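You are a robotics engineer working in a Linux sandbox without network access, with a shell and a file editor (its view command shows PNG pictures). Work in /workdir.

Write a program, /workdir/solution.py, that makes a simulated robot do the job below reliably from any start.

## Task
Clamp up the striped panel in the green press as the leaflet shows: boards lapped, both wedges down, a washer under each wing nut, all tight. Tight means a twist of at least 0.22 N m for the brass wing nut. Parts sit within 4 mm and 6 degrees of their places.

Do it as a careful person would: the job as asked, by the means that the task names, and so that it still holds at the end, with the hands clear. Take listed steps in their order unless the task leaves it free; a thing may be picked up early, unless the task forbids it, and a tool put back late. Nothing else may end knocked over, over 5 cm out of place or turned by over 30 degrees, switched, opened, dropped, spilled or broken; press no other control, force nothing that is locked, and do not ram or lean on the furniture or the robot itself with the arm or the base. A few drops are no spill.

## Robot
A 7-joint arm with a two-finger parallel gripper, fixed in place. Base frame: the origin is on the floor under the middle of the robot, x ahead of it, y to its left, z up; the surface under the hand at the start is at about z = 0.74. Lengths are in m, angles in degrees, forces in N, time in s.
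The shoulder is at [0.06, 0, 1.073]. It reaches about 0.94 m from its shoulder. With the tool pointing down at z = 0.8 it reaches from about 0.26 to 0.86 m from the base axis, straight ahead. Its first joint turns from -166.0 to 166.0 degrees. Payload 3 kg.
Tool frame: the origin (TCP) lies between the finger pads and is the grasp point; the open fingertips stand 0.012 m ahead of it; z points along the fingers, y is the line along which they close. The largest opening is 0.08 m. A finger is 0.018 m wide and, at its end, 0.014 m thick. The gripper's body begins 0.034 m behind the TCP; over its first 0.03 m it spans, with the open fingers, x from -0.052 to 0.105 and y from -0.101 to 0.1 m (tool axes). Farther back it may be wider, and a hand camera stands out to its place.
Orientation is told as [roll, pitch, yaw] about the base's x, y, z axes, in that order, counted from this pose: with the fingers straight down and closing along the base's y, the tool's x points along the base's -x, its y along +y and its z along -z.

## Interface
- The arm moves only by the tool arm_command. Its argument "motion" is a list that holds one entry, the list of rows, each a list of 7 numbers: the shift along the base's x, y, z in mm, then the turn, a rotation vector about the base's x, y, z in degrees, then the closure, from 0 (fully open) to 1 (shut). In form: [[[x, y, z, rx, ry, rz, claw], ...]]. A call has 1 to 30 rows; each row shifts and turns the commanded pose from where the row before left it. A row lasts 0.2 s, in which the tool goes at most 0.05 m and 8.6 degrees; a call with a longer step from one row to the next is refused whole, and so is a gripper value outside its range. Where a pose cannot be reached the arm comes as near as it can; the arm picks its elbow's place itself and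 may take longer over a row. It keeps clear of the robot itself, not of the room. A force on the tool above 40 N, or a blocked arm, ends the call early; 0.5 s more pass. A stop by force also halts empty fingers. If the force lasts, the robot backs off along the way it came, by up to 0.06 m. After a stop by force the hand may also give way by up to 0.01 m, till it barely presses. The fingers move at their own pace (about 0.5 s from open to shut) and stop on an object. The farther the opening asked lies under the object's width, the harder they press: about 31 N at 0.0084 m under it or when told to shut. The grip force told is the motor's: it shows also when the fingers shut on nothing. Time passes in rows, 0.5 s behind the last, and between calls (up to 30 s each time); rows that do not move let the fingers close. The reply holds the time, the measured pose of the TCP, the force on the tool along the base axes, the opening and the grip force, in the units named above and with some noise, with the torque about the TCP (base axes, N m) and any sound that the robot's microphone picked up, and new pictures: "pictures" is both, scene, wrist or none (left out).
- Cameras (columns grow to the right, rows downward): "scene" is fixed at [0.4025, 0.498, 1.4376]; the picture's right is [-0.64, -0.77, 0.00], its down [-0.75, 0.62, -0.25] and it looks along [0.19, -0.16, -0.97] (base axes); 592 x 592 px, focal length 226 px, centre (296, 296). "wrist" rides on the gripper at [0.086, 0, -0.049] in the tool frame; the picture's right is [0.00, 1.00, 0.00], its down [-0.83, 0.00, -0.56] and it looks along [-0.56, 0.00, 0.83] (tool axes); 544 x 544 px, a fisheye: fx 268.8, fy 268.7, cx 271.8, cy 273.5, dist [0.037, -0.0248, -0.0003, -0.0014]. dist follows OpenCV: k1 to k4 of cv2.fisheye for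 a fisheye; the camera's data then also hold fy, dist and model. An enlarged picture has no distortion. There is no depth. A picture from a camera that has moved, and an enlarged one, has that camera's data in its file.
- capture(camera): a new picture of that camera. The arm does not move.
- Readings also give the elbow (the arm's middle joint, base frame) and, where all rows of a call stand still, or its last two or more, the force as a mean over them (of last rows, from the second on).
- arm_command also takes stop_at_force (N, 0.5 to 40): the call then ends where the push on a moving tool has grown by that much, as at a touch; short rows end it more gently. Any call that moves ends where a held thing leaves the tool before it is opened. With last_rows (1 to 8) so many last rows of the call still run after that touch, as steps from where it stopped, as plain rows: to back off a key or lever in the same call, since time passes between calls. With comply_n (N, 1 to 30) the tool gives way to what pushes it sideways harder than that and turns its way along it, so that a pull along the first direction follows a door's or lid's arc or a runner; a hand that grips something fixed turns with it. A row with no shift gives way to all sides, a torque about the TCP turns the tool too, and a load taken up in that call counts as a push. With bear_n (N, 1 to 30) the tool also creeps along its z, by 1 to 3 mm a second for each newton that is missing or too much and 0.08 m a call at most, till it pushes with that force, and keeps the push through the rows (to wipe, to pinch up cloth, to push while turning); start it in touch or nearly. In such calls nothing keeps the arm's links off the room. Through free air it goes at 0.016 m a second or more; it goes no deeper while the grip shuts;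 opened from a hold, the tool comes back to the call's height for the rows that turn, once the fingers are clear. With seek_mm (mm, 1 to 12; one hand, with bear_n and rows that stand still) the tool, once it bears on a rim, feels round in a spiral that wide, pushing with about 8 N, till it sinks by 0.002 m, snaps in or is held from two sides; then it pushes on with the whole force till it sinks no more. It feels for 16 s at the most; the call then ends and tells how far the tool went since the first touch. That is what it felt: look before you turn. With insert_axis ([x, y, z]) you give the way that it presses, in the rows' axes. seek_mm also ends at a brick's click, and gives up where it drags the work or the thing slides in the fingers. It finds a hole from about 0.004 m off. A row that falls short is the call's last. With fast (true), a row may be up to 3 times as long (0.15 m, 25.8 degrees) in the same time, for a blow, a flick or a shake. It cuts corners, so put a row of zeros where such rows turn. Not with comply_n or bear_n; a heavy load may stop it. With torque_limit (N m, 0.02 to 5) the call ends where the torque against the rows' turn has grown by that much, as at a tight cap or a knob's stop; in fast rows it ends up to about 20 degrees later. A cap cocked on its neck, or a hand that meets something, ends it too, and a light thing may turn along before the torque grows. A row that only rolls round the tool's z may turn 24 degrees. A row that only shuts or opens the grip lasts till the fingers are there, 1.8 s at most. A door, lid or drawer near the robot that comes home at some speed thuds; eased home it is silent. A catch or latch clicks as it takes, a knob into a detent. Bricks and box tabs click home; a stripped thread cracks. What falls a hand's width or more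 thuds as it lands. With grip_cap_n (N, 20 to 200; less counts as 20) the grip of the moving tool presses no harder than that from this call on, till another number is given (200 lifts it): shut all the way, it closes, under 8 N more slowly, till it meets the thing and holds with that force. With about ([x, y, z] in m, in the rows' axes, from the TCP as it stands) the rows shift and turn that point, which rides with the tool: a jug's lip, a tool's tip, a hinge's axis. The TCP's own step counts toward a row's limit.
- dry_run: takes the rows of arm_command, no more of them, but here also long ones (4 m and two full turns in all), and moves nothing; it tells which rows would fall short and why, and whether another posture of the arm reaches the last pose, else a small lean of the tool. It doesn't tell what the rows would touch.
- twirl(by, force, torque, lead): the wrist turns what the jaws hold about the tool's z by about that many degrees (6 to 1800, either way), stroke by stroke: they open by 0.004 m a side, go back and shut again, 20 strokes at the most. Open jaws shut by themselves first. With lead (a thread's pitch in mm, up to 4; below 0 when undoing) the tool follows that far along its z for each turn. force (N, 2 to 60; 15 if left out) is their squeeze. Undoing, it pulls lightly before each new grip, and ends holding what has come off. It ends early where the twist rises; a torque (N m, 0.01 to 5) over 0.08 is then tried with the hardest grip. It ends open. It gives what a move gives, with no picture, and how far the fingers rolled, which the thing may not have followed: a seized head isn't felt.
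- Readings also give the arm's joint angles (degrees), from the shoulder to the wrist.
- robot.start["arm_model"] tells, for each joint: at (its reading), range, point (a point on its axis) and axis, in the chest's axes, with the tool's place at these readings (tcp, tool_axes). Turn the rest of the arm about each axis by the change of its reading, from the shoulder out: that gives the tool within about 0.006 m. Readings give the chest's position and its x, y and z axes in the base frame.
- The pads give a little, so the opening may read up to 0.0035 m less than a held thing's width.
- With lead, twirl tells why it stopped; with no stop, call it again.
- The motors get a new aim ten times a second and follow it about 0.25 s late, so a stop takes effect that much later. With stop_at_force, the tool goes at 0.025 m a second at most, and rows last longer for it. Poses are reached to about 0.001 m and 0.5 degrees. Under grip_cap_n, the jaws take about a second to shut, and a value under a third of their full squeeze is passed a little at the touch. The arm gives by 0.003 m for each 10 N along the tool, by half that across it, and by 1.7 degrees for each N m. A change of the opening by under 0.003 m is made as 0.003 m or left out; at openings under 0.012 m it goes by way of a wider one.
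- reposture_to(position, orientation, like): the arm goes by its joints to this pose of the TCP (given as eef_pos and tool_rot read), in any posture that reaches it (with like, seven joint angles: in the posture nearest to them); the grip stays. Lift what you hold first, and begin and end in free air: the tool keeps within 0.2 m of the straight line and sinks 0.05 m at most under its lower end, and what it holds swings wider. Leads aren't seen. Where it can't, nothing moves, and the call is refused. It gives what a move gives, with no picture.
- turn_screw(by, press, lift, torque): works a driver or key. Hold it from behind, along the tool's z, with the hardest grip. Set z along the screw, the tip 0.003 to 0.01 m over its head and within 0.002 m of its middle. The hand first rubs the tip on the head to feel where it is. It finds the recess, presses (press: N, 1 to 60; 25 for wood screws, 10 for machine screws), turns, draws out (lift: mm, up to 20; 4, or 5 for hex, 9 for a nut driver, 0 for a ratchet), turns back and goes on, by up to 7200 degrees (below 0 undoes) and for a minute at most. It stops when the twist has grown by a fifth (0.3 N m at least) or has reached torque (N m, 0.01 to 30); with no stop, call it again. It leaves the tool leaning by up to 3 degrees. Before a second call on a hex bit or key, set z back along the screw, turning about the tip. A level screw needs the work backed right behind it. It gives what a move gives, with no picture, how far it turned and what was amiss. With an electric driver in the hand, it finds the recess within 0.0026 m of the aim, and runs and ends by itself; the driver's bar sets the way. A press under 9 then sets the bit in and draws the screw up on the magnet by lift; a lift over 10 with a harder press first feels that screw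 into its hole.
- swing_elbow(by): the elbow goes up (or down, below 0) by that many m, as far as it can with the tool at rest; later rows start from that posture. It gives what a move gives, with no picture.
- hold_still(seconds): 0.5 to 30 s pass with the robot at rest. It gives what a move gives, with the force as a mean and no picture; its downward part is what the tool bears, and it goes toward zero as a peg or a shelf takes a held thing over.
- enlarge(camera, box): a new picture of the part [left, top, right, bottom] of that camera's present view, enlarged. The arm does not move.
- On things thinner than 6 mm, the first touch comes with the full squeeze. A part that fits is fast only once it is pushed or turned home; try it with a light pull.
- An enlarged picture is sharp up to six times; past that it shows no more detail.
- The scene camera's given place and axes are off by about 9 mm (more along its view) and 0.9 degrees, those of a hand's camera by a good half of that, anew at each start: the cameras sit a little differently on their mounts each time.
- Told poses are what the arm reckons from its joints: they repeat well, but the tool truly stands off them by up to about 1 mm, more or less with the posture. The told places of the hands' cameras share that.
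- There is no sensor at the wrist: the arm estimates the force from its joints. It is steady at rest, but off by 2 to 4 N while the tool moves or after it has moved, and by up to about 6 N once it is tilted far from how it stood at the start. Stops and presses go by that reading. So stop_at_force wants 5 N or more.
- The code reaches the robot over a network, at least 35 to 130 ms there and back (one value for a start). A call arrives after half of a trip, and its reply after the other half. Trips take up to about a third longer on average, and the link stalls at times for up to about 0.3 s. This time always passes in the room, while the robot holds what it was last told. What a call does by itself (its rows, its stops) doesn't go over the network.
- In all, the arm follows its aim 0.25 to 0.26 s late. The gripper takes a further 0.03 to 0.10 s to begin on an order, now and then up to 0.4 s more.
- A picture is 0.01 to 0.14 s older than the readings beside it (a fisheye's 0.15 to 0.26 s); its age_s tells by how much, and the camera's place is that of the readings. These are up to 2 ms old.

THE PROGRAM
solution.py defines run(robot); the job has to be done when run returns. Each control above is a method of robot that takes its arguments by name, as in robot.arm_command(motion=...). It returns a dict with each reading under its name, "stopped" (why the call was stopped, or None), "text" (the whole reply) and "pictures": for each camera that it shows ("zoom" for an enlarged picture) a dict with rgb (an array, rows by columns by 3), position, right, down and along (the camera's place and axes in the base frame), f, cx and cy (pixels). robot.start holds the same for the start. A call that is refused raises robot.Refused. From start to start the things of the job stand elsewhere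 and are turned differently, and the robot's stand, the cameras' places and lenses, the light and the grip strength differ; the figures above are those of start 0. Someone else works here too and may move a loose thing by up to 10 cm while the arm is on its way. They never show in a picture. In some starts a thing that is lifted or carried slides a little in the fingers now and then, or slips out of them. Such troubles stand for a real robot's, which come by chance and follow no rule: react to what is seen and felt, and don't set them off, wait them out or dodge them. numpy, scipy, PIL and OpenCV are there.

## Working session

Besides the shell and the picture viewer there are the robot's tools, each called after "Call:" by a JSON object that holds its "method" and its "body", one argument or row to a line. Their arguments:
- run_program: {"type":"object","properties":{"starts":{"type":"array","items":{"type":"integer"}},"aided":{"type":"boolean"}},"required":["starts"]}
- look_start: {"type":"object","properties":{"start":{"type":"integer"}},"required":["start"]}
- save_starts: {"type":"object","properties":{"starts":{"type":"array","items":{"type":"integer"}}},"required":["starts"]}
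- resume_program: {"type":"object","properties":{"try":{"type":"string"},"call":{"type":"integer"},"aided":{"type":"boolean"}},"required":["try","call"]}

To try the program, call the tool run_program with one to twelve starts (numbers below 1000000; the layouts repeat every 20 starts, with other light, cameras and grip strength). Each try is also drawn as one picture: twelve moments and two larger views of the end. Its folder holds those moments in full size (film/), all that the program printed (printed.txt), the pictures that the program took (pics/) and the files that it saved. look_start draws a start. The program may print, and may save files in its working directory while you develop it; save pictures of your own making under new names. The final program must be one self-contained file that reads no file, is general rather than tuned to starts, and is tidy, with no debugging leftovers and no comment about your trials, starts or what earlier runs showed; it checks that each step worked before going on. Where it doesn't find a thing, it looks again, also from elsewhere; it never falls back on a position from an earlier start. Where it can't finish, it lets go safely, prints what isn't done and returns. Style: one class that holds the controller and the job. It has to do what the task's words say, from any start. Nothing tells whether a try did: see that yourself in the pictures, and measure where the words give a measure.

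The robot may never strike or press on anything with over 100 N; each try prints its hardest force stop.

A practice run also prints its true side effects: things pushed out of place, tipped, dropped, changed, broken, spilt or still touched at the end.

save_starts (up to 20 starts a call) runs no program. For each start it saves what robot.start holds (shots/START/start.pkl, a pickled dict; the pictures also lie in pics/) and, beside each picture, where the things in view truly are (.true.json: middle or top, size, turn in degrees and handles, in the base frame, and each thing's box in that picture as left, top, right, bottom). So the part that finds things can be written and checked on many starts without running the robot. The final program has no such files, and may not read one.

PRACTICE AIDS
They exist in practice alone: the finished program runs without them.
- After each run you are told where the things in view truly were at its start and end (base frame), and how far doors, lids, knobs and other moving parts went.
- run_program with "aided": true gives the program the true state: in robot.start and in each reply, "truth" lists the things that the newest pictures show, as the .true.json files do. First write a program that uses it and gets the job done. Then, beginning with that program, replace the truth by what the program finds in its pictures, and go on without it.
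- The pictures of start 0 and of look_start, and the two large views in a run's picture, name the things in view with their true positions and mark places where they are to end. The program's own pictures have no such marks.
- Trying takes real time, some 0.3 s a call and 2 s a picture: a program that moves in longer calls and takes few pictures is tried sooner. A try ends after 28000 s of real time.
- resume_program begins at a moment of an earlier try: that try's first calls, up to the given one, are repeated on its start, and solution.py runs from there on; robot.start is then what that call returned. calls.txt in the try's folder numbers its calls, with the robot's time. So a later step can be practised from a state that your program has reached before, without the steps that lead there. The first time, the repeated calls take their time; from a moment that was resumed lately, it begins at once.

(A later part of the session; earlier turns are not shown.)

Call:
{"method": "run_program", "body": {
  "starts": [150,202,196,197,199,200]
}}

```text
start 150: the program ran to its end; ended at 473 s after 199 calls; force stops 3, the hardest at 40 N; side effects: none; picture: runs/057_start150/film.png
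truly, at the start (base frame, m): walnut edge board middle [0.219, 0.621, 0.755], turned -45.0 degrees; pale lapped board middle [0.049, 0.78, 0.751], turned -44.0 degrees; walnut lapped board middle [-0.034, 0.549, 0.755], turned -163.0 degrees; pale lapped board middle [0.174, 0.667, 0.755], turned -45.0 degrees; walnut lapped board middle [0.129, 0.712, 0.755], turned -45.0 degrees; pale edge board middle [0.035, 0.625, 0.755], turned 45.0 degrees; beech wedge middle [0.075, 0.503, 0.774], turned -112.0 degrees; beech wedge middle [0.067, 0.445, 0.774], turned -13.0 degrees; oak caul middle [0.476, 0.267, 0.756], turned 43.0 degrees; thick washer middle [0.631, 0.131, 0.758], turned -47.0 degrees; oak caul middle [0.508, 0.232, 0.756], turned 43.0 degrees; thick washer middle [0.66, 0.158, 0.758], turned -47.0 degrees; oak caul middle [0.541, 0.197, 0.756], turned 43.0 degrees; thick washer middle [0.689, 0.185, 0.758], turned -47.0 degrees; oak caul middle [0.574, 0.162, 0.756], turned 43.0 degrees; thick washer middle [0.718, 0.212, 0.758], turned -47.0 degrees
truly, at the end (base frame, m): walnut edge board middle [0.219, 0.621, 0.755], turned -45.0 degrees; pale lapped board middle [0.049, 0.78, 0.751], turned -44.0 degrees; walnut lapped board middle [-0.034, 0.549, 0.755], turned -163.0 degrees; pale lapped board middle [0.174, 0.667, 0.755], turned -45.0 degrees; walnut lapped board middle [0.129, 0.712, 0.755], turned -45.0 degrees; pale edge board middle [0.035, 0.625, 0.755], turned 45.0 degrees; beech wedge middle [0.085, 0.5, 0.774], turned -111.0 degrees; beech wedge middle [0.074, 0.446, 0.774], turned -13.0 degrees; oak caul middle [0.476, 0.267, 0.756], turned 43.0 degrees; thick washer middle [0.631, 0.131, 0.758], turned -47.0 degrees; oak caul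 middle [0.508, 0.232, 0.756], turned 43.0 degrees; thick washer middle [0.66, 0.158, 0.758], turned -47.0 degrees; oak caul middle [0.541, 0.197, 0.756], turned 43.0 degrees; thick washer middle [0.689, 0.185, 0.758], turned -47.0 degrees; oak caul middle [0.574, 0.162, 0.756], turned 43.0 degrees; thick washer middle [0.718, 0.212, 0.758], turned -47.0 degrees
failed tries 0 | <run_path>.Mishap: the wedge is no longer where it was | == call 199 t=473 cpu=36 real=476 end
{'A': 60, 'B': 62, 'B stops': [(3, ['40']), (3, ['40']), (3, ['40'])]}

start 202: the program ran to its end; ended at 1201 s after 311 calls; force stops 4, the hardest at 41 N; side effects: none; picture: runs/057_start202/film.png
truly, at the start (base frame, m): walnut edge board middle [0.514, 0.323, 0.755], turned -85.0 degrees; pale lapped board middle [0.556, 0.524, 0.755], turned 111.0 degrees; walnut lapped board middle [0.305, 0.438, 0.755], turned 5.0 degrees; pale lapped board middle [0.606, 0.396, 0.754], turned -83.0 degrees; walnut lapped board middle [0.503, 0.451, 0.755], turned -85.0 degrees; pale edge board middle [0.36, 0.474, 0.755], turned -170.0 degrees; beech wedge middle [0.375, 0.297, 0.774], turned -174.0 degrees; beech wedge middle [0.403, 0.352, 0.774], turned -67.0 degrees; oak caul middle [0.471, -0.118, 0.756], turned 4.0 degrees; thick washer middle [0.504, -0.323, 0.758], turned -86.0 degrees; oak caul middle [0.474, -0.166, 0.756], turned 4.0 degrees; thick washer middle [0.543, -0.32, 0.758], turned -86.0 degrees; oak caul middle [0.477, -0.214, 0.756], turned 4.0 degrees; thick washer middle [0.582, -0.318, 0.758], turned -86.0 degrees; oak caul middle [0.48, -0.262, 0.756], turned 4.0 degrees; thick washer middle [0.622, -0.315, 0.758], turned -86.0 degrees
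truly, at the end (base frame, m): walnut edge board middle [0.514, 0.323, 0.755], turned -85.0 degrees; pale lapped board middle [0.556, 0.524, 0.755], turned 111.0 degrees; walnut lapped board middle [0.305, 0.438, 0.755], turned 5.0 degrees; pale lapped board middle [0.608, 0.396, 0.754], turned -83.0 degrees; walnut lapped board middle [0.503, 0.451, 0.755], turned -85.0 degrees; pale edge board middle [0.36, 0.475, 0.755], turned -170.0 degrees; beech wedge middle [0.381, 0.299, 0.774], turned -174.0 degrees; beech wedge middle [0.393, 0.349, 0.774], turned -68.0 degrees; oak caul middle [0.471, -0.118, 0.756], turned 4.0 degrees; oak caul middle [0.474, -0.166, 0.756], turned 4.0 degrees; oak caul middle [0.477, -0.214, 0.756], turned 4.0 degrees; oak caul middle [0.48, -0.262, 0.756], turned 4.0 degrees; brass wing nut middle [0.346, -0.332, 0.759], turned -86.0 degrees; brass wing nut middle [0.305, -0.309, 0.754], turned 90.0 degrees; brass wing nut middle [0.399, -0.335, 0.759], turned 86.0 degrees; lapped parts board middle [0.43, 0.412, 0.744], turned -85.0 degrees
failed tries 0 | block D {'A': 120, 'B': 126, 'B stops': [(3, ['41']), (3, ['40'])], 'E': 124, 'D': 123, 'E stops': [(3, ['40'])], 'D stops': [(5, ['40'])]} | == call 311 t=1201 cpu=42 real=1719 end
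{'A': 120, 'B': 126, 'B stops': [(3, ['41']), (3, ['40'])], 'E': 124, 'D': 123, 'E stops': [(3, ['40'])], 'D stops': [(5, ['40'])]}

start 196: the program ran to its end; ended at 362 s after 172 calls; force stops 1, the hardest at 40 N; side effects: none; picture: runs/057_start196/film.png
truly, at the start (base frame, m): walnut edge board middle [0.446, 0.492, 0.755], turned -96.0 degrees; pale lapped board middle [0.507, 0.726, 0.755], turned -87.0 degrees; walnut lapped board middle [0.235, 0.596, 0.755], turned 10.0 degrees; pale lapped board middle [0.441, 0.562, 0.755], turned -80.0 degrees; walnut lapped board middle [0.431, 0.625, 0.755], turned -80.0 degrees; pale edge board middle [0.304, 0.607, 0.755], turned 10.0 degrees; beech wedge middle [0.176, 0.462, 0.751], turned -83.0 degrees; beech wedge middle [0.28, 0.48, 0.774], turned -180.0 degrees; oak caul middle [0.443, 0.058, 0.756], turned 6.0 degrees; thick washer middle [0.485, -0.144, 0.758], turned -84.0 degrees; oak caul middle [0.448, 0.011, 0.756], turned 6.0 degrees; thick washer middle [0.524, -0.14, 0.758], turned -84.0 degrees; oak caul middle [0.453, -0.037, 0.756], turned 6.0 degrees; thick washer middle [0.563, -0.136, 0.758], turned -84.0 degrees; oak caul middle [0.447, -0.089, 0.756], turned -178.0 degrees; thick washer middle [0.603, -0.131, 0.758], turned -84.0 degrees
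truly, at the end (base frame, m): walnut edge board middle [0.446, 0.492, 0.755], turned -96.0 degrees; pale lapped board middle [0.507, 0.726, 0.755], turned -87.0 degrees; walnut lapped board middle [0.235, 0.596, 0.755], turned 10.0 degrees; pale lapped board middle [0.441, 0.562, 0.755], turned -80.0 degrees; walnut lapped board middle [0.431, 0.625, 0.755], turned -80.0 degrees; pale edge board middle [0.304, 0.607, 0.755], turned 10.0 degrees; beech wedge middle [0.176, 0.462, 0.751], turned -83.0 degrees; beech wedge middle [0.279, 0.469, 0.774], turned -179.0 degrees; oak caul middle [0.443, 0.058, 0.756], turned 6.0 degrees; thick washer middle [0.485, -0.144, 0.758], turned -84.0 degrees; oak caul middle [0.448, 0.011, 0.756], turned 6.0 degrees; thick washer middle [0.524, -0.14, 0.758], turned -84.0 degrees; oak caul middle [0.453, -0.037, 0.756], turned 6.0 degrees; thick washer middle [0.563, -0.136, 0.758], turned -84.0 degrees; oak caul middle [0.447, -0.089, 0.756], turned -178.0 degrees; thick washer middle [0.603, -0.131, 0.758], turned -84.0 degrees
failed tries 0 | <run_path>.Mishap: the wedge is no longer where it was | == call 172 t=362 cpu=32 real=364 end
{'A': 65, 'A stops': [(3, ['40'])]}

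start 197: the program ran to its end; ended at 340 s after 171 calls; force stops 0; side effects: none; picture: runs/057_start197/film.png
truly, at the start (base frame, m): walnut edge board middle [0.59, -0.039, 0.755], turned -138.0 degrees; pale lapped board middle [0.849, 0.019, 0.755], turned -162.0 degrees; walnut lapped board middle [0.581, 0.158, 0.755], turned -44.0 degrees; pale lapped board middle [0.675, -0.029, 0.755], turned -134.0 degrees; walnut lapped board middle [0.72, 0.016, 0.755], turned -134.0 degrees; pale edge board middle [0.631, 0.109, 0.755], turned -44.0 degrees; beech wedge middle [0.521, 0.061, 0.774], turned -94.0 degrees; beech wedge middle [0.41, 0.057, 0.752], turned 26.0 degrees; oak caul middle [0.254, -0.316, 0.756], turned -43.0 degrees; thick washer middle [0.127, -0.48, 0.758], turned -133.0 degrees; oak caul middle [0.221, -0.351, 0.756], turned -43.0 degrees; thick washer middle [0.156, -0.507, 0.758], turned -133.0 degrees; oak caul middle [0.188, -0.386, 0.756], turned -43.0 degrees; thick washer middle [0.185, -0.534, 0.758], turned -133.0 degrees; oak caul middle [0.155, -0.421, 0.756], turned -43.0 degrees; thick washer middle [0.214, -0.561, 0.758], turned -133.0 degrees
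truly, at the end (base frame, m): walnut edge board middle [0.59, -0.039, 0.755], turned -138.0 degrees; pale lapped board middle [0.849, 0.019, 0.755], turned -162.0 degrees; walnut lapped board middle [0.581, 0.158, 0.755], turned -44.0 degrees; pale lapped board middle [0.675, -0.029, 0.755], turned -134.0 degrees; walnut lapped board middle [0.72, 0.016, 0.755], turned -134.0 degrees; pale edge board middle [0.631, 0.109, 0.755], turned -44.0 degrees; beech wedge middle [0.517, 0.062, 0.774], turned -95.0 degrees; beech wedge middle [0.41, 0.057, 0.752], turned 26.0 degrees; oak caul middle [0.254, -0.316, 0.756], turned -43.0 degrees; thick washer middle [0.127, -0.48, 0.758], turned -133.0 degrees; oak caul middle [0.221, -0.351, 0.756], turned -43.0 degrees; thick washer middle [0.156, -0.507, 0.758], turned -133.0 degrees; oak caul middle [0.188, -0.386, 0.756], turned -43.0 degrees; thick washer middle [0.185, -0.534, 0.758], turned -133.0 degrees; oak caul middle [0.155, -0.421, 0.756], turned -43.0 degrees; thick washer middle [0.214, -0.561, 0.758], turned -133.0 degrees
failed tries 0 | <run_path>.Mishap: the wedge is no longer where it was | == call 171 t=340 cpu=32 real=339 end
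{'A': 60}

start 199: the program ran to its end; ended at 1420 s after 329 calls; force stops 0; side effects: none; picture: runs/057_start199/film.png
truly, at the start (base frame, m): walnut edge board middle [0.458, 0.429, 0.755], turned -77.0 degrees; pale lapped board middle [0.415, 0.616, 0.755], turned -77.0 degrees; walnut lapped board middle [0.236, 0.513, 0.755], turned 13.0 degrees; pale lapped board middle [0.492, 0.509, 0.755], turned -74.0 degrees; walnut lapped board middle [0.429, 0.554, 0.755], turned -77.0 degrees; pale edge board middle [0.304, 0.528, 0.755], turned 13.0 degrees; beech wedge middle [0.334, 0.341, 0.755], turned 34.0 degrees; beech wedge middle [0.411, 0.361, 0.766], turned 27.0 degrees; oak caul middle [0.441, -0.04, 0.756], turned 5.0 degrees; thick washer middle [0.479, -0.244, 0.758], turned -85.0 degrees; oak caul middle [0.445, -0.088, 0.756], turned 5.0 degrees; thick washer middle [0.518, -0.241, 0.758], turned -85.0 degrees; oak caul middle [0.449, -0.136, 0.756], turned 5.0 degrees; thick washer middle [0.557, -0.237, 0.758], turned -85.0 degrees; oak caul middle [0.453, -0.184, 0.756], turned 5.0 degrees; thick washer middle [0.597, -0.234, 0.758], turned -85.0 degrees
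truly, at the end (base frame, m): walnut edge board middle [0.458, 0.429, 0.755], turned -77.0 degrees; pale lapped board middle [0.415, 0.616, 0.755], turned -77.0 degrees; walnut lapped board middle [0.236, 0.513, 0.755], turned 13.0 degrees; pale lapped board middle [0.492, 0.509, 0.755], turned -74.0 degrees; walnut lapped board middle [0.429, 0.554, 0.755], turned -77.0 degrees; pale edge board middle [0.304, 0.528, 0.755], turned 13.0 degrees; beech wedge middle [0.334, 0.341, 0.755], turned 34.0 degrees; beech wedge middle [0.411, 0.365, 0.766], turned 28.0 degrees; oak caul middle [0.441, -0.04, 0.756], turned 5.0 degrees; thick washer middle [0.479, -0.244, 0.758], turned -85.0 degrees; oak caul middle [0.445, -0.088, 0.756], turned 5.0 degrees; thick washer middle [0.518, -0.241, 0.758], turned -85.0 degrees; oak caul middle [0.449, -0.136, 0.756], turned 5.0 degrees; thick washer middle [0.557, -0.237, 0.758], turned -85.0 degrees; oak caul middle [0.453, -0.184, 0.756], turned 5.0 degrees; thick washer middle [0.597, -0.234, 0.758], turned -85.0 degrees
failed tries 0 | block D {'E': 420, 'D': 120, 'A': 60} | == call 329 t=1420 cpu=40 real=1736 end
{'E': 420, 'D': 120, 'A': 60}

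start 200: the program ran to its end; ended at 461 s after 186 calls; force stops 1, the hardest at 40 N; side effects: none; picture: runs/057_start200/film.png
truly, at the start (base frame, m): walnut edge board middle [0.543, 0.47, 0.755], turned -82.0 degrees; pale lapped board middle [0.517, 0.66, 0.755], turned -82.0 degrees; walnut lapped board middle [0.288, 0.632, 0.755], turned -1.0 degrees; pale lapped board middle [0.534, 0.534, 0.755], turned -82.0 degrees; walnut lapped board middle [0.525, 0.597, 0.755], turned -82.0 degrees; pale edge board middle [0.398, 0.583, 0.755], turned 8.0 degrees; beech wedge middle [0.335, 0.464, 0.774], turned -123.0 degrees; beech wedge middle [0.321, 0.414, 0.774], turned 31.0 degrees; oak caul middle [0.536, 0.021, 0.756], turned 2.0 degrees; thick washer middle [0.564, -0.184, 0.758], turned -88.0 degrees; oak caul middle [0.538, -0.027, 0.756], turned 2.0 degrees; thick washer middle [0.604, -0.182, 0.758], turned -88.0 degrees; oak caul middle [0.54, -0.075, 0.756], turned 2.0 degrees; thick washer middle [0.643, -0.18, 0.758], turned -88.0 degrees; oak caul middle [0.542, -0.123, 0.756], turned 2.0 degrees; thick washer middle [0.683, -0.179, 0.758], turned -88.0 degrees
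truly, at the end (base frame, m): walnut edge board middle [0.543, 0.47, 0.755], turned -82.0 degrees; pale lapped board middle [0.517, 0.66, 0.755], turned -82.0 degrees; walnut lapped board middle [0.288, 0.632, 0.755], turned -1.0 degrees; pale lapped board middle [0.534, 0.534, 0.755], turned -82.0 degrees; walnut lapped board middle [0.525, 0.597, 0.755], turned -82.0 degrees; pale edge board middle [0.398, 0.583, 0.755], turned 8.0 degrees; beech wedge middle [0.327, 0.451, 0.774], turned -124.0 degrees; beech wedge middle [0.318, 0.417, 0.774], turned 32.0 degrees; oak caul middle [0.54, -0.075, 0.756], turned 2.0 degrees; oak caul middle [0.542, -0.123, 0.756], turned 2.0 degrees; brass wing nut middle [0.391, -0.202, 0.759], turned 131.0 degrees; brass wing nut middle [0.446, -0.189, 0.759], turned -88.0 degrees; lapped parts board middle [0.455, 0.555, 0.744], turned -82.0 degrees; panel press middle [0.51, 0.244, 0.781], turned -83.0 degrees
failed tries 0 | <run_path>.Mishap: the wedge is no longer where it was | == call 186 t=461 cpu=30 real=458 end
{'A': 60, 'B': 64, 'B stops': [(3, ['40'])]}
```

```bash
cd /workdir && grep -h -E "STOP|stopped|again|block" runs/057_start{150,202,196,200}/out.txt | cut -c1-230 | sed 's/the force on the tool passed its limit//; s/(the readings are from after the stop)//' | head -70
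```

```text
  [161] again [ 0.68  0.56 -0.19] rot 0.3 sup 0.98
block A {'A': 60}
  [180] again [ 0.91  0.94 -0.33] rot 0.3 sup 0.86
   [187] arm_command stopped: stopped in row 4:  at 40 N (the  [0.0668, 0.4456, 0.7931] [1.1, -0.3, -0.6] [-0.2, 0.21, -0.11] 0.0311
STOP B phase 3 stopped in row 4:  at 40 N ; the commanded pose is now the measured one 0.0311
   [188] arm_command stopped: stopped in row 19:  at 40 N (the [0.0682, 0.4455, 0.7937] [0.8, 0.7, -0.7] [-0.2, 0.23, -0.02] 0.0219
STOP B phase 3 stopped in row 19:  at 40 N ; the commanded pose is now the measured one 0.0219
   [193] arm_command stopped: stopped in row 14:  at 40 N (the [0.0689, 0.4464, 0.7941] [0.1, 1.2, -0.7] [-0.19, 0.19, -0.05] 0.0319
STOP B phase 3 stopped in row 14:  at 40 N ; the commanded pose is now the measured one 0.0319
block B {'A': 60, 'B': 62, 'B stops': [(3, ['40']), (3, ['40']), (3, ['40'])]}
    s.set_opening(g.width+0.01); s.travel(along_tool(p.pose@g.pose,-APPROACH),rest=2); s.see_again(p); s.loose.append(p); s.wanted=None
  File "solution.py", line 1873, in see_again
  [161] again [ 0.67  0.83 -0.04] rot 0.3 sup 0.95
block A {'A': 60}
  [179] again [-0.47  0.01 -0.2 ] rot 0.4 sup 0.98
   [187] arm_command stopped: stopped in row 4:  at 41 N (the  [0.3724, 0.2986, 0.7939] [-0.7, -0.6, -0.2] [0.11, 0.12, 0.15] 0.022
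STOP B phase 3 stopped in row 4:  at 41 N ; the commanded pose is now the measured one 0.022
block B {'A': 60, 'B': 61, 'B stops': [(3, ['41'])]}
  [199] again [-4.9  -0.99 -0.03] rot 0.1 sup 0.95
block E {'A': 60, 'B': 61, 'B stops': [(3, ['41'])], 'E': 60}
  [216] again [-2.07 -0.84 -0.07] rot 0.4 sup 0.93
block D {'A': 60, 'B': 61, 'B stops': [(3, ['41'])], 'E': 60, 'D': 60}
  [238] again [-3.52 -1.86  0.03] rot 0.5 sup 0.95
block A {'A': 120, 'B': 61, 'B stops': [(3, ['41'])], 'E': 60, 'D': 60}
  [255] again [-0.88  0.03 -0.05] rot 0.3 sup 0.93
   [267] arm_command stopped: stopped in row 24:  at 40 N (the [0.3917, 0.3496, 0.7936] [1.4, -0.6, -1.3] [0.06, 0.22, 0.12] 0.022
STOP B phase 3 stopped in row 24:  at 40 N ; the commanded pose is now the measured one 0.022
block B {'A': 120, 'B': 126, 'B stops': [(3, ['41']), (3, ['40'])], 'E': 60, 'D': 60}
  [273] again [0.34 1.21 0.02] rot 0.5 sup 0.94
   [277] arm_command stopped: stopped in row 19:  at 40 N (the [0.3904, 0.3515, 0.8002] [0.1, -1.3, 0.4] [0.06, 0.23, 0.21] 0.0249
STOP E phase 3 stopped in row 19:  at 40 N ; the commanded pose is now the measured one 0.0249
block E {'A': 120, 'B': 126, 'B stops': [(3, ['41']), (3, ['40'])], 'E': 124, 'D': 60, 'E stops': [(3, ['40'])]}
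  [291] again [2.17 0.82 0.05] rot 0.8 sup 0.93
   [306] arm_command stopped: stopped in row 20:  at 40 N (the [0.3945, 0.3513, 0.795] [-0.8, -0.6, 0.4] [0.0, 0.09, 0.11] 0.0251
STOP D phase 5 stopped in row 20:  at 40 N ; the commanded pose is now the measured one 0.0251
block D {'A': 120, 'B': 126, 'B stops': [(3, ['41']), (3, ['40'])], 'E': 124, 'D': 123, 'E stops': [(3, ['40'])], 'D stops': [(5, ['40'])]}
  [154] again [ 0.35  0.23 -0.04] rot 0.1 sup 0.95
   [162] arm_command stopped: stopped in row 24:  at 40 N (the [0.2798, 0.4784, 0.7932] [1.2, 0.1, 0.4] [0.01, 0.23, 0.14] 0.0253
STOP A phase 3 stopped in row 24:  at 40 N ; the commanded pose is now the measured one 0.0253
block A {'A': 65, 'A stops': [(3, ['40'])]}
    s.set_opening(g.width+0.01); s.travel(along_tool(p.pose@g.pose,-APPROACH),rest=2); s.see_again(p); s.loose.append(p); s.wanted=None
  File "solution.py", line 1873, in see_again
  [149] again [ 0.39  0.21 -0.12] rot 0.4 sup 0.87
block A {'A': 60}
  [168] again [ 0.13 -0.03 -0.16] rot 0.4 sup 0.91
   [179] arm_command stopped: stopped in row 19:  at 40 N (the [0.3351, 0.4638, 0.7947] [0.3, 0.3, 1.5] [-0.06, 0.03, -0.06] 0.0218
STOP B phase 3 stopped in row 19:  at 40 N ; the commanded pose is now the measured one 0.0218
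block B {'A': 60, 'B': 64, 'B stops': [(3, ['40'])]}
    s.set_opening(g.width+0.01); s.travel(along_tool(p.pose@g.pose,-APPROACH),rest=2); s.see_again(p); s.loose.append(p); s.wanted=None
  File "solution.py", line 1873, in see_again
```

```bash
cd /workdir
cat src/a_geometry.py src/b_vision.py
```

```text
"""Clamps up the striped panel in the green press, in the order of the leaflet.

Every part is found by fitting its shape to pictures of the wrist camera, is looked at again in
the fingers, and is checked in its place before the next one is fetched. Lengths are in m unless
they are multiplied by MM; poses are 4 x 4 matrices in the base frame.
"""
from bisect import bisect_left
from contextlib import suppress
from copy import copy
from itertools import chain, count, islice, product
from types import SimpleNamespace

import cv2
import numpy as np
from scipy.optimize import least_squares
from scipy.spatial import ConvexHull
from scipy.spatial.transform import Rotation

MM = 1e-3
UP = np.array([0.0, 0.0, 1.0])
FINGERS_DOWN = np.diag([-1.0, 1.0, -1.0])
BENCH_Z = 0.74
MAT_Z = BENCH_Z + 0.008
WASHER_BAR_Z = MAT_Z + 0.008
BENCH_HALF_LENGTH = 0.62
BENCH_FRONT = -0.21
FULL_OPENING = 0.08
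NUT_OVER_WASHER = 7.5 * MM


# ---------------------------------------------------------------- poses

def pose(position=(0, 0, 0), rotation=np.eye(3)):
    result = np.eye(4)
    result[:3, :3], result[:3, 3] = rotation, position
    return result


def turn(axis, degrees):
    return Rotation.from_rotvec(np.asarray(axis, float) * degrees, degrees=True).as_matrix()


def unit(vector):
    return vector / np.maximum(np.linalg.norm(vector, axis=-1, keepdims=True), 1e-12)


def apply(frame, points):
    return np.asarray(points) @ frame[:3, :3].T + frame[:3, 3]


def inverse(frame):
    return pose(-frame[:3, :3].T @ frame[:3, 3], frame[:3, :3].T)


def shifted(frame, shift):
    return pose(frame[:3, 3] + shift, frame[:3, :3])


def nudged(frame, step):
    """The frame moved by a shift and a rotation vector, both in its own axes."""
    return frame @ pose(step[:3], Rotation.from_rotvec(step[3:]).as_matrix())


def heading(vector):
    return np.degrees(np.arctan2(vector[1], vector[0]))


def wrapped(degrees, period=360):
    return (degrees + period / 2) % period - period / 2


def angle_between(first, second):
    return np.degrees(np.arccos(np.clip(unit(first) @ unit(second), -1, 1)))


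def rotation_between(first, second):
    return turn(unit(np.cross(first, second)), angle_between(first, second))


def tool_axes(yaw, pitch=0.0):
    """Fingers down and the camera looking along yaw; pitch above 0 lifts the camera's side."""
    return turn(UP, yaw) @ turn((0, 1, 0), pitch) @ FINGERS_DOWN


# ---------------------------------------------------------------- shapes (corners in mm)

def block(xs, ys, zs, bevel=0.0, along=2):
    """A box; the bevel runs round its section as seen along the given axis."""
    corners = []
    for signs in np.ndindex(2, 2, 2):
        corner = np.array([span[side] for span, side in zip((xs, ys, zs), signs)], float)
        for axis in {0, 1, 2} - {along}:
            corners.append(corner + np.eye(3)[axis] * bevel * (1 - 2 * signs[axis]))
    return np.unique(corners, axis=0)


def capped_block(xs, ys, height, bevel=0.8):
    """A box that stands on z = 0, with a bevel round its top."""
    inner = [(low + bevel, high - bevel) for low, high in (xs, ys)]
    return np.vstack([block(xs, ys, (0, height - bevel)), block(*inner, (height, height))])


def lathe(profile, x=0.0, y=0.0, sides=32):
    angles = np.linspace(0, 2 * np.pi, sides, endpoint=False)
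    return np.vstack([np.c_[x + r * np.cos(angles), y + r * np.sin(angles), np.full(sides, z)]
                      for r, z in profile])


def prism(profile, half_width):
    return np.array([(x, y, z) for x, z in profile for y in (-half_width, half_width)], float)


def make_shape(pieces, spacing, creased=(), holes=(), most_per_edge=200):
    """A union of convex pieces, with the edge points that a camera may see of it.

    An edge point is a row: place, direction, the normals of its two faces, whether it also shows as
    a crease, and the length (mm) it stands for. Holes are (x, y, z, radius, side) circles across z.
    """
    corners = [np.asarray(piece) * MM for piece in pieces]
    hulls = [ConvexHull(piece) for piece in corners]
    planes = [np.unique(hull.equations.round(7), axis=0) for hull in hulls]
    rows = []
    for index, (points, hull) in enumerate(zip(corners, hulls)):
        own = []
        normals = hull.equations[:, :3]
        for face, neighbours in enumerate(hull.neighbors):
            for apex, other in enumerate(neighbours):
                flatness = normals[face] @ normals[other]
                if other < face or flatness > 0.99999:
                    continue
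                start, end = points[np.delete(hull.simplices[face], apex)]
                length = np.linalg.norm(end - start) / MM
                number = min(int(length / spacing + 0.7), most_per_edge)
                upright = np.abs(normals[[face, other], 2]).min() < 0.01
                crease = index in creased and flatness < (0.8 if upright else 0.6)
                own += [[*(start + (end - start) * (k + 0.5) / number), *unit(end - start),
                         *normals[face], *normals[other], crease, length / number] for k in range(number)]
        own = np.array(own)
        for other, faces in enumerate(planes):
            if other != index:
                gaps = np.sort(own[:, :3] @ faces[:, :3].T + faces[:, 3]) / MM
                on_top = (np.abs(own[:, 2]) < 0.1 * MM) & (corners[other][:, 2].max() < 0.1 * MM)
                own = own[(gaps[:, -1] > 0.3) | (on_top & (gaps[:, -2] < -0.5))]
        rows.append(own)
    for x, y, z, radius, side in holes:
        for angle in np.linspace(0, 2 * np.pi, 24, endpoint=False):
            out = np.array([np.cos(angle), np.sin(angle), 0])
            place = (np.array([x, y, z]) + radius * out) * MM
            rows.append([[*place, *np.cross(UP, out), 0, 0, side, 0, 0, side, True, radius * np.pi / 12]])
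    every = np.vstack(corners)
    edges = np.vstack(rows)
    return SimpleNamespace(corners=corners, planes=planes, edges=edges, points=every,
                           skin=np.vstack([every, edges[:, :3]]),
                           boxes=[(piece.min(0), piece.max(0)) for piece in corners],
                           radius=np.linalg.norm(every, axis=1).max(), longest=np.ptp(every, axis=0).argmax())


STUDS = np.array([(x, y, 62) for x in (132, -132) for y in (56, -56)]) * MM


def press_shape(studs):
    """Origin in the middle of the base's top, x from the fence to the wedge block."""
    pieces = [block((-155, 155), (-95, 95), (-20, 0)),
              capped_block((-100.2, 100.2), (81, 93.2), 21.5),
              capped_block((-100.2, 100.2), (-93.2, -81), 21.5),
              capped_block((-115.4, -101.2), (-40.2, 40.2), 25.8),
              capped_block((109.5, 120.2), (-42.2, 42.2), 25.8)]
    pieces += [capped_block((102, 113), ys, 25.8)
               for ys in ((-42.2, -33.5), (-10.5, 10.5), (33.5, 42.2))]
    pieces += [lathe([(4, 0), (4, 60), (3.2, 61.8)], x, y, 24) for x, y, _ in studs]
    return make_shape(pieces, 2.5)


def board_shape(overhang, tongue):
    """The overhang is on top toward -x, the tongue below toward +x."""
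    def slab(stands_out, cut_back):
        end = 11.8 if cut_back else 18
        profile = [(-18, stands_out), (-18 + stands_out, 0), (-18, 5.8), (-16.9, 6.85),
                   (end - 1.1, 6.85), (end, 5.8), (end, 0)]
        return prism(profile, 79.5)
    return make_shape([slab(overhang, tongue), -slab(tongue, overhang)], 0.6, creased=(0, 1),
                      most_per_edge=24)


def wedge_shape():
    """Stands along z, the narrow end down, and tapers across x."""
    def section(inset):
        half = [(10.15 - inset, -26 + inset), (12.45 - inset, 12), (12.65 - inset, 26 - inset)]
        return half + [(-x, z) for x, z in half]
    return make_shape([np.vstack([prism(section(0), 9.9), prism(section(1.1), 11)])], 1.5)


def nut_shape():
    """Origin in the middle of the hub, the wings up and along x."""
    wing = np.array([(7, -4.2), (13.6, -2.2), (19.5, 6.5), (20.1, 12.8), (17.5, 16.1), (12, 16.1),
                     (6.9, 5.5)])
    pieces = [lathe([(9.55, -5.5), (9.55, 5.5)]), prism(wing, 2.37), prism(wing * (-1, 1), 2.37)]
    return make_shape(pieces, 1.2, creased=(0,),
                      holes=[(0, 0, 5.5 * side, 4.15, side) for side in (1, -1)])


def finger_shape():
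    """The finger on the +y side, its pad's face on y = 0. Its edges are those of its front."""
    shape = make_shape([block((-9, 9), (0, 14.4), (-7.5, 12)),
                        [(x, y, z) for x in (-10, 10) for y, z in ((7, -6), (15, -6), (14, -26), (27, -26))],
                        block((-11, 11), (14, 28), (-36, -24))], 2.0)
    tip = [(8.8, y, 10.05, 0, 1, 0) for y in np.arange(1.5, 13, 0.25)]
    sides = [(8.8, y, z, 0, 0, 1) for y in (9.36, 14.35) for z in np.arange(-3, 7, 0.25)]
    shape.marks = np.pad(np.array(tip + sides) * (MM, MM, MM, 1, 1, 1), ((0, 0), (0, 8)))
    return shape


SHAPES = {
    "finger": finger_shape(),
    "palm": make_shape([block((-30, 20), (-101, 101), (-70, -34))], 50),
    "body": make_shape([block((-32, 32), (-101, 101), (-130, -34)),
                        block((-54, -20), (-50, 50), (-130, -45)),
                        block((30, 103), (-50, 50), (-130, -52))], 6),
    "flange": make_shape([lathe([(52, -290), (52, -130)], sides=10), block((-35, 35), (-88, 88), (-165, -130))], 12),
    "wrist": make_shape([lathe([(40, -62), (70, -25), (70, 25), (40, 62)], sides=10)], 12),
    "washer bar": make_shape([block((-21, 21), (-4.5, 4.5), (-8, -2))], 3),
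    "wall": make_shape([block((0, 300), (-900, 900), (0, 900))], 900),
    "wall lamp": make_shape([block((-700, -555), (-900, -50), (150, 900))], 900),
    "leaflet": make_shape([prism([(0, 7), (3, 5), (153, 263), (150, 265)], 210)], 6),
    "mat": make_shape([block((-125, 125), (-165, 165), (-8, 0))], 6),
    "press": press_shape(STUDS / MM),
    "press without studs": press_shape([]),
    "caul": make_shape([block((-144.7, 144.7), (-11, 11), (-8, 8), 0.5, along=0)], 1.0, creased=(0,),
                       holes=[(x, 0, 7.6 * side, 4.7, side) for x in (-132, 132) for side in (1, -1)],
                       most_per_edge=50),
    "first board": board_shape(overhang=False, tongue=True),
    "lapped board": board_shape(overhang=True, tongue=True),
    "last board": board_shape(overhang=True, tongue=False),
    "wedge": wedge_shape(),
    "washer": make_shape([lathe([(12.1, -2), (12.1, 2)], sides=48)], 1.2, creased=(0,),
                         holes=[(0, 0, 2 * side, 4.35, side) for side in (1, -1)]),
    "nut": nut_shape(),
}

NUMBERS = count()


def thing(kind, frame, **more):
    return SimpleNamespace(number=next(NUMBERS), kind=kind, shape=SHAPES[kind], pose=frame, **more)


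def gap_between(first, second, most=0.02):
    """About how far two parts are apart, up to a most; below 0 where they overlap."""
    if np.linalg.norm(first.pose[:3, 3] - second.pose[:3, 3]) > first.shape.radius + second.shape.radius + most:
        return most
    for one, other in ((first, second), (second, first)):
        points = apply(inverse(other.pose) @ one.pose, one.shape.skin)
        least, greatest = points.min(0), points.max(0)
        for faces, (low, high) in zip(other.shape.planes, other.shape.boxes):
            if (least < high + most).all() and (greatest > low - most).all():
                beyond = np.maximum(low - points, points - high)
                near = beyond.max(1) < most
                if near.any():
                    outside = np.linalg.norm(np.maximum(beyond[near], 0), axis=1)
                    inside = (points[near] @ faces[:, :3].T + faces[:, 3]).max(1)
                    most = min(most, np.where(outside > 0, np.maximum(inside, outside), inside).min())
                    if most <= 0:
                        return most
    return most


def encloses(part, point):
    local = np.r_[apply(inverse(part.pose), point), 1]
    return any((faces @ local < MM).all() for faces in part.shape.planes)


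def distance(first, second):
    """How far the middles of two things are apart, seen from above."""
    return np.linalg.norm((first.pose - second.pose)[:2, 3])


def is_long(part):
    return part.shape.radius > 0.05


def long_axis(part):
    return part.pose[:3, part.shape.longest]


def lengthwise(part):
    """A frame in a part's middle with a level y. Its x runs along the part, and is level too unless that is long."""
    axis = long_axis(part)
    pitch = angle_between(axis, UP) - 90 if is_long(part) else 0
    return pose(part.pose[:3, 3], turn(UP, heading(axis)) @ turn((0, 1, 0), pitch))


def lowest(part):
    return apply(part.pose, part.shape.points)[:, 2].min()


def highest(part):
    return apply(part.pose, part.shape.points)[:, 2].max()


def height_under(positions, parts):
    """The height of the highest surface of the bench or of these parts at a position, or at each of many."""
    height = np.full(np.shape(positions)[:-1], BENCH_Z)
    for part in parts:
        start = apply(inverse(part.pose), np.multiply(positions, (1, 1, 0)))
        for faces in part.shape.planes:
            rise, room = faces[:, :3] @ part.pose[2, :3], -faces[:, 3] - start @ faces[:, :3].T
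            top = (room[..., rise > 0.01] / rise[rise > 0.01]).min(-1)
            height = np.where((rise * top[..., None] < room + 0.1 * MM).all(-1), np.maximum(height, top), height)
    return height[()]


# ---------------------------------------------------------------- the arm

def arm_frames(model, joints):
    """The joints' points and axes, and the tool's pose, in the chest's axes."""
    frame, points, axes = np.eye(4), [], []
    for point, axis, change in zip(model["point"], model["axis"], joints - model["at"]):
        points.append(apply(frame, point))
        axes.append(frame[:3, :3] @ axis)
        rotation = cv2.Rodrigues(axis * np.radians(change))[0]
        frame = frame @ pose(point - rotation @ point, rotation)
    return np.array(points), np.array(axes), frame @ model["tool"]


def solve_joints(model, target):
    """The elbow-up joint angles that give a tool pose in the chest's axes, or None."""
    low, high = model["range"].T
    azimuth = heading(target[:3, 3] - model["point"][0])
    upright = rotation_between(target[:3, 2], -UP) @ target[:3, :3]
    roll = wrapped(azimuth - heading(-upright[:, 0]) - (low[6] + high[6]) / 2) + (low[6] + high[6]) / 2
    joints = np.array([azimuth, 15, 0, 115, 0, 50, roll], float)
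    ease = np.array([1, 1, 0.15, 1, 1, 1, 1])
    for _ in range(40):
        points, axes, tool = arm_frames(model, joints)
        spin = cv2.Rodrigues(target[:3, :3] @ tool[:3, :3].T)[0].ravel()
        error = np.r_[target[:3, 3] - tool[:3, 3], 0.3 * spin]
        if np.linalg.norm(error) < 0.3 * MM:
            return joints
        jacobian = np.c_[np.cross(axes, tool[:3, 3] - points), 0.3 * axes].T * ease
        step = np.degrees(ease * (jacobian.T @ np.linalg.solve(
            jacobian @ jacobian.T + 1e-4 * np.eye(6), error)))
        joints = np.clip(joints + step * min(1, 25 / np.abs(step).max()), low + 2, high - 2)
    return None


# ---------------------------------------------------------------- pictures

COLOUR_AXES = np.array([[0.233, 1.5, -1.25], [0.233, 0, 2.5], [0.233, -1.5, -1.25]], np.float32)


def camera_pose(picture):
    axes = np.array([picture["right"], picture["down"], picture["along"]]).T
    return pose(picture["position"], Rotation.from_matrix(axes).as_matrix())


def picture_pixels(picture, local):
    """Where points given in a camera's own axes show in its picture, fisheye or not."""
    off_axis = np.maximum(np.linalg.norm(local[..., :2], axis=-1, keepdims=True), 1e-9)
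    angle = np.arctan2(off_axis, local[..., 2:])
    if "dist" in picture:
        radius = angle * np.polyval([*picture["dist"][::-1], 1], angle ** 2)
    else:
        radius = np.tan(np.minimum(angle, 1.5))
    return local[..., :2] / off_axis * radius * picture["f"] + (picture["cx"], picture["cy"])


def make_view(picture, tool, mount, opening):
    """An enlarged picture of the wrist camera, with the hand's state when it was taken.

    The layers of other pictures may be added to it; then only edges that show in all of them count.
    """
    soft = np.sqrt(cv2.GaussianBlur(picture["rgb"].astype(np.float32), (0, 0), 0.7) + 4)
    return SimpleNamespace(rgb=picture["rgb"], layers=[soft @ COLOUR_AXES], f=picture["f"],
                           centre=np.array([picture["cx"], picture["cy"]]) - 0.5,
                           foreground=np.zeros(soft.shape[:2], np.float32), novel=np.ones(soft.shape[:2], np.uint8),
                           tool=tool, camera=tool @ mount, opening=opening)


def pixels(view, local):
    return local[..., :2] / np.maximum(local[..., 2:], MM) * view.f + view.centre


def project(view, points):
    return pixels(view, apply(inverse(view.camera), points))


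def sample(image, where, outside=None):
    where = where.astype(np.float32)
    border = cv2.BORDER_REPLICATE if outside is None else cv2.BORDER_CONSTANT
    return cv2.remap(image, where[..., 0], where[..., 1], cv2.INTER_LINEAR, borderMode=border,
                     borderValue=(outside or 0,) * 4)


def hand_parts(tool, opening, behind="palm"):
    """The fingers, and behind them the palm as the camera sees it or the hand's whole body."""
    fingers = [thing("finger", tool @ pose((0, side * opening / 2, 0), np.diag([1, side, 1])))
               for side in (1, -1)]
    return fingers + [thing(behind, tool)]


def hidden(points, eye, part, margin):
    """Which points lie behind a part, grown by the margin, as seen from the eye."""
    back = inverse(part.pose)
    points, eye = apply(back, points), apply(back, eye)
    result = np.zeros(len(points), bool)
    for faces in part.shape.planes:
        start = points @ faces[:, :3].T + faces[:, 3] - margin
        end = faces[:, :3] @ eye + faces[:, 3] - margin
        crossing = start / np.where(start == end, 1e-12, start - end)
        enters = np.where(end < start, crossing, 0).max(1)
        leaves = np.where(end >= start, crossing, 1).min(1)
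        result |= np.maximum(enters, 0) < np.minimum(leaves, 1)
    return result


def in_picture(part, edges, view):
    where = project(view, apply(part.pose, edges[:, :3]))
    return edges[((where > 6) & (where < len(view.rgb) - 7)).all(1)]


def outline_edges(part, view):
    """The rows of a part's edges that are outlines or creases from where the camera is."""
    edges = part.shape.edges
    to_eye = apply(inverse(part.pose), view.camera[:3, 3]) - edges[:, :3]
    first, second = ((edges[:, k:k + 3] * to_eye).sum(1) > 0 for k in (6, 9))
    return edges[(first != second) | (first & (edges[:, 12] > 0))]


def visible_edges(part, view, others=()):
    """The outlines and creases that neither the part itself, the hand nor the others hide."""
    edges = in_picture(part, outline_edges(part, view), view)
    for other in [part, *hand_parts(view.tool, view.opening), *others]:
        margin = -0.5 * MM if other is part else 0.3 * MM
        edges = edges[~hidden(apply(part.pose, edges[:, :3]), view.camera[:3, 3], other, margin)]
    return edges


def silhouette(view, parts):
    mask = np.zeros(view.rgb.shape[:2], np.uint8)
    for part in parts:
        for corners in part.shape.corners:
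            where = np.clip(project(view, apply(part.pose, corners)), -9000, 9000)
            cv2.fillConvexPoly(mask, cv2.convexHull(where.round().astype(np.int32)), 1)
    return mask


def find_edges(view, where, normals, reach):
    """For each pixel, the offset along its normal to the likeliest edge, and that edge's strength."""
    offsets = np.linspace(-reach - 1, reach + 1, int(4 * min(reach, 8)) + 5)
    lines = where[:, None] + normals[:, None] * offsets[:, None]
    across = normals[:, None, ::-1] * (1.5, -1.5)
    profiles = np.array([sum(sample(layer, lines + k * across) for k in (-1, 0, 1)) / 3 for layer in view.layers])
    slope = np.linalg.norm(profiles[:, :, 2:] - profiles[:, :, :-2], axis=3).min(0)
    left, middle, right, offsets = slope[:, :-2], slope[:, 1:-1], slope[:, 2:], offsets[2:-2]
    merit = np.where((middle >= left) & (middle >= right), middle, 0)
    merit = np.sqrt(merit) * np.exp(-0.6 * (offsets / reach) ** 2)
    best = np.arange(len(where)), merit.argmax(1)
    bend = np.minimum(left[best] - 2 * middle[best] + right[best], -1e-6)
    fine = np.clip((left[best] - right[best]) / bend / 2, -1, 1) * (offsets[1] - offsets[0])
    return offsets[best[1]] + fine, np.where(merit[best] > 0, middle[best], 0)


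def edge_equations(part, view, edges, reach):
    """For a part's edge points: pixel offsets and lengths, how clear they are, and their slopes
    by the part's pose and by the camera's."""
    relative = inverse(view.camera) @ part.pose
    local = apply(relative, edges[:, :3])
    where = pixels(view, local)
    along = pixels(view, apply(relative, edges[:, :3] + edges[:, 3:6] * MM)) - where
    normals = unit(along)[:, ::-1] * (-1, 1)
    offsets, strength = find_edges(view, where, normals, reach)
    slope = np.c_[normals, -(normals * local[:, :2]).sum(1) / local[:, 2]] * view.f / local[:, 2:]
    own = slope @ relative[:3, :3]
    return (offsets, np.linalg.norm(along, axis=1) * edges[:, 13], np.clip(strength / 0.6 - 0.3, 0, 1),
            np.c_[own, np.cross(edges[:, :3], own)], -np.c_[slope, np.cross(local, slope)])


def spread(millimetres, degrees):
    return np.r_[np.broadcast_to(millimetres, 3) * MM, np.radians(np.broadcast_to(degrees, 3))]


ARM_PLAY = spread(0.35, 0.1)
STAYED = spread((1.5, 1.5, 0.4), (0.5, 0.5, 1.5))
EXACT = np.full(6, 1e-7)


def fit(part, views, others=(), reach=6, doubt=spread(10, 20), play=ARM_PLAY, mount_doubt=EXACT,
        with_fingers=False, axes=np.eye(3)):
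    """Moves a part's pose till its edges lie on those of the views.

    The edges are sought within reach (mm) at first. Doubt is how far the pose may be off in the
    given axes, play how far each view's pose and mount_doubt how far the camera's mount. Sets
    part.support, the share of its edges that were found, and part.end_support, that share of the
    edges across it. Returns the mount's correction.
    """
    limits = np.r_[doubt, mount_doubt, np.tile(play, len(views))]
    state, part.support, part.end_support = np.zeros(len(limits)), 0.0, 0.0
    for share in (1, 0.7, 0.45, 0.25, 0.12, 0, 0):
        equations, found = [], []
        to_own = np.kron(np.eye(2), part.pose[:3, :3].T @ axes)
        for index, told in enumerate(views):
            own = slice(12 + 6 * index, 18 + 6 * index)
            for target in [part, *hand_parts(told.tool, told.opening)[:2 * with_fingers]]:
                depth = max(np.linalg.norm(told.camera[:3, 3] - target.pose[:3, 3]), 0.08)
                width = np.clip(share * reach * MM * told.f / depth, 2, 40)
                view = copy(told)
                view.camera = nudged(told.camera, state[6:12] + state[own] * (target is part))
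                edges = (visible_edges(part, view, others) if target is part
                         else in_picture(target, target.shape.marks, view))
                if len(edges) == 0:
                    continue
                offsets, lengths, weights, by_part, by_camera = edge_equations(target, view, edges, width)
                rows = np.zeros((len(edges), len(state)))
                rows[:, 6:12] = by_camera
                if target is part:
                    rows[:, :6], rows[:, own] = by_part @ to_own, by_camera
                    near = np.exp(-(offsets / max(1, 0.3 * MM * view.f / depth)) ** 2)
                    novel = sample(view.novel, project(view, apply(part.pose, edges[:, :3]))[None])[0]
                    across = np.abs(edges[:, 3 + part.shape.longest]) < 0.7
                    found.append((weights * near * novel, (lengths * np.maximum(novel, 0.25)) ** 0.7, across))
                equations.append((rows, offsets, weights, np.full(len(edges), max(0.5, width / 4))))
        if not found:
            return np.zeros(6)
        rows, offsets, weights, widths = map(np.concatenate, zip(*equations))
        step = np.zeros(len(state))
        for _ in range(4):
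            weighted = rows.T * weights / (widths ** 2 + (offsets - rows @ step) ** 2) / 10
            step = np.linalg.solve(weighted @ rows + np.diag(limits ** -2.0),
                                   weighted @ offsets - state / limits ** 2)
        state += step
        part.pose = nudged(part.pose, to_own @ step[:6])
    hits, shares, across = map(np.concatenate, zip(*found))
    part.support, part.end_support = (np.average(hits, weights=shares * chosen + 1e-9) for chosen in (1, across))
    return state[6:12]


def edge_field(view, blur):
    """Per pixel, the doubled direction of its edge, and the outward slope of the foreground."""
    slopes = np.array([[cv2.Sobel(layer, -1, *order) / 8 for order in ((1, 0), (0, 1))] for layer in view.layers])
    (across, down), powers = slopes[0], (slopes ** 2).sum((1, 4)) + 1e-6
    scale = view.novel * powers.min(0) / (powers.min(0) + 0.1) / powers[0] / 3
    channels = [(across ** 2 - down ** 2).sum(2) * scale, 2 * (across * down).sum(2) * scale]
    channels += [-cv2.Sobel(view.foreground, -1, *order) / 8 for order in ((1, 0), (0, 1))]
    return cv2.GaussianBlur(np.dstack(channels), (0, 0), blur)


def ignore_edges(view, known):
    """Leaves the hand, the leaflet's print and the edges of known parts out of the searches in a view."""
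    covered = silhouette(view, hand_parts(view.tool, view.opening) + [part for part in known if part.kind == "leaflet"])
    view.novel = 1 - cv2.dilate(covered, np.ones((7, 7), np.uint8))
    for part in known:
        edges = in_picture(part, part.shape.edges, view)
        for other in known:
            edges = edges[~hidden(apply(part.pose, edges[:, :3]), view.camera[:3, 3], other, -1.5 * MM)]
        ends = edges[:, None, :3] + (edges[:, 3:6] * edges[:, 13:] * MM)[:, None] * [[-0.5], [0.5]]
        cv2.polylines(view.novel, project(view, apply(part.pose, ends)).round().astype(np.int32), False, 0, 5)


def search(guesses, views, shifts, step, others=None):
    """Shifts each guess to where its outline best meets the views' edges; best guesses first.

    The shifts lie about step (mm) apart. What hides the edges is only heeded if others is given.
    """
    scales = [view.f / np.linalg.norm(view.camera[:3, 3] - guesses[0].pose[:3, 3]) for view in views]
    fields = [edge_field(view, max(1.0, 0.6 * step * MM * scale)) for view, scale in zip(views, scales)]
    for guess in guesses:
        scores = np.zeros(len(shifts))
        for view, field in zip(views, fields):
            edges = outline_edges(guess, view) if others is None else visible_edges(guess, view, others)
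            thinning = 1 + len(edges) // 120
            edges = edges[::thinning]
            if len(edges) == 0:
                continue
            relative = inverse(view.camera) @ guess.pose
            local = apply(relative, edges[:, :3])
            along, outward = (pixels(view, apply(relative, edges[:, :3] + way * MM)) - pixels(view, local)
                              for way in (edges[:, 3:6], edges[:, 6:9] + edges[:, 9:12]))
            nx, ny = (unit(along)[:, ::-1] * (-1, 1)).T
            side = np.sign(nx * outward[:, 0] + ny * outward[:, 1]) * (edges[:, 12] == 0)
            wanted = np.c_[nx * nx - ny * ny, 2 * nx * ny, nx * side, ny * side]
            wanted *= np.linalg.norm(along, axis=1, keepdims=True) * thinning
            where = pixels(view, (shifts @ view.camera[:3, :3])[:, None].astype(np.float32)
                           + local.astype(np.float32))
            scores += sample(field, where, 0).reshape(len(shifts), -1) @ wanted.ravel()
        guess.pose, guess.score = shifted(guess.pose, shifts[scores.argmax()]), scores.max()
    return sorted(guesses, key=lambda guess: -guess.score)


def lattice(reaches, step):
    """Shifts on a grid of step mm, out to the reaches (mm) along x, y and z."""
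    ticks = [np.arange(-(reach // step), reach // step + 1) * step for reach in reaches]
    return np.stack(np.meshgrid(*ticks), -1).reshape(-1, 3) * MM
```

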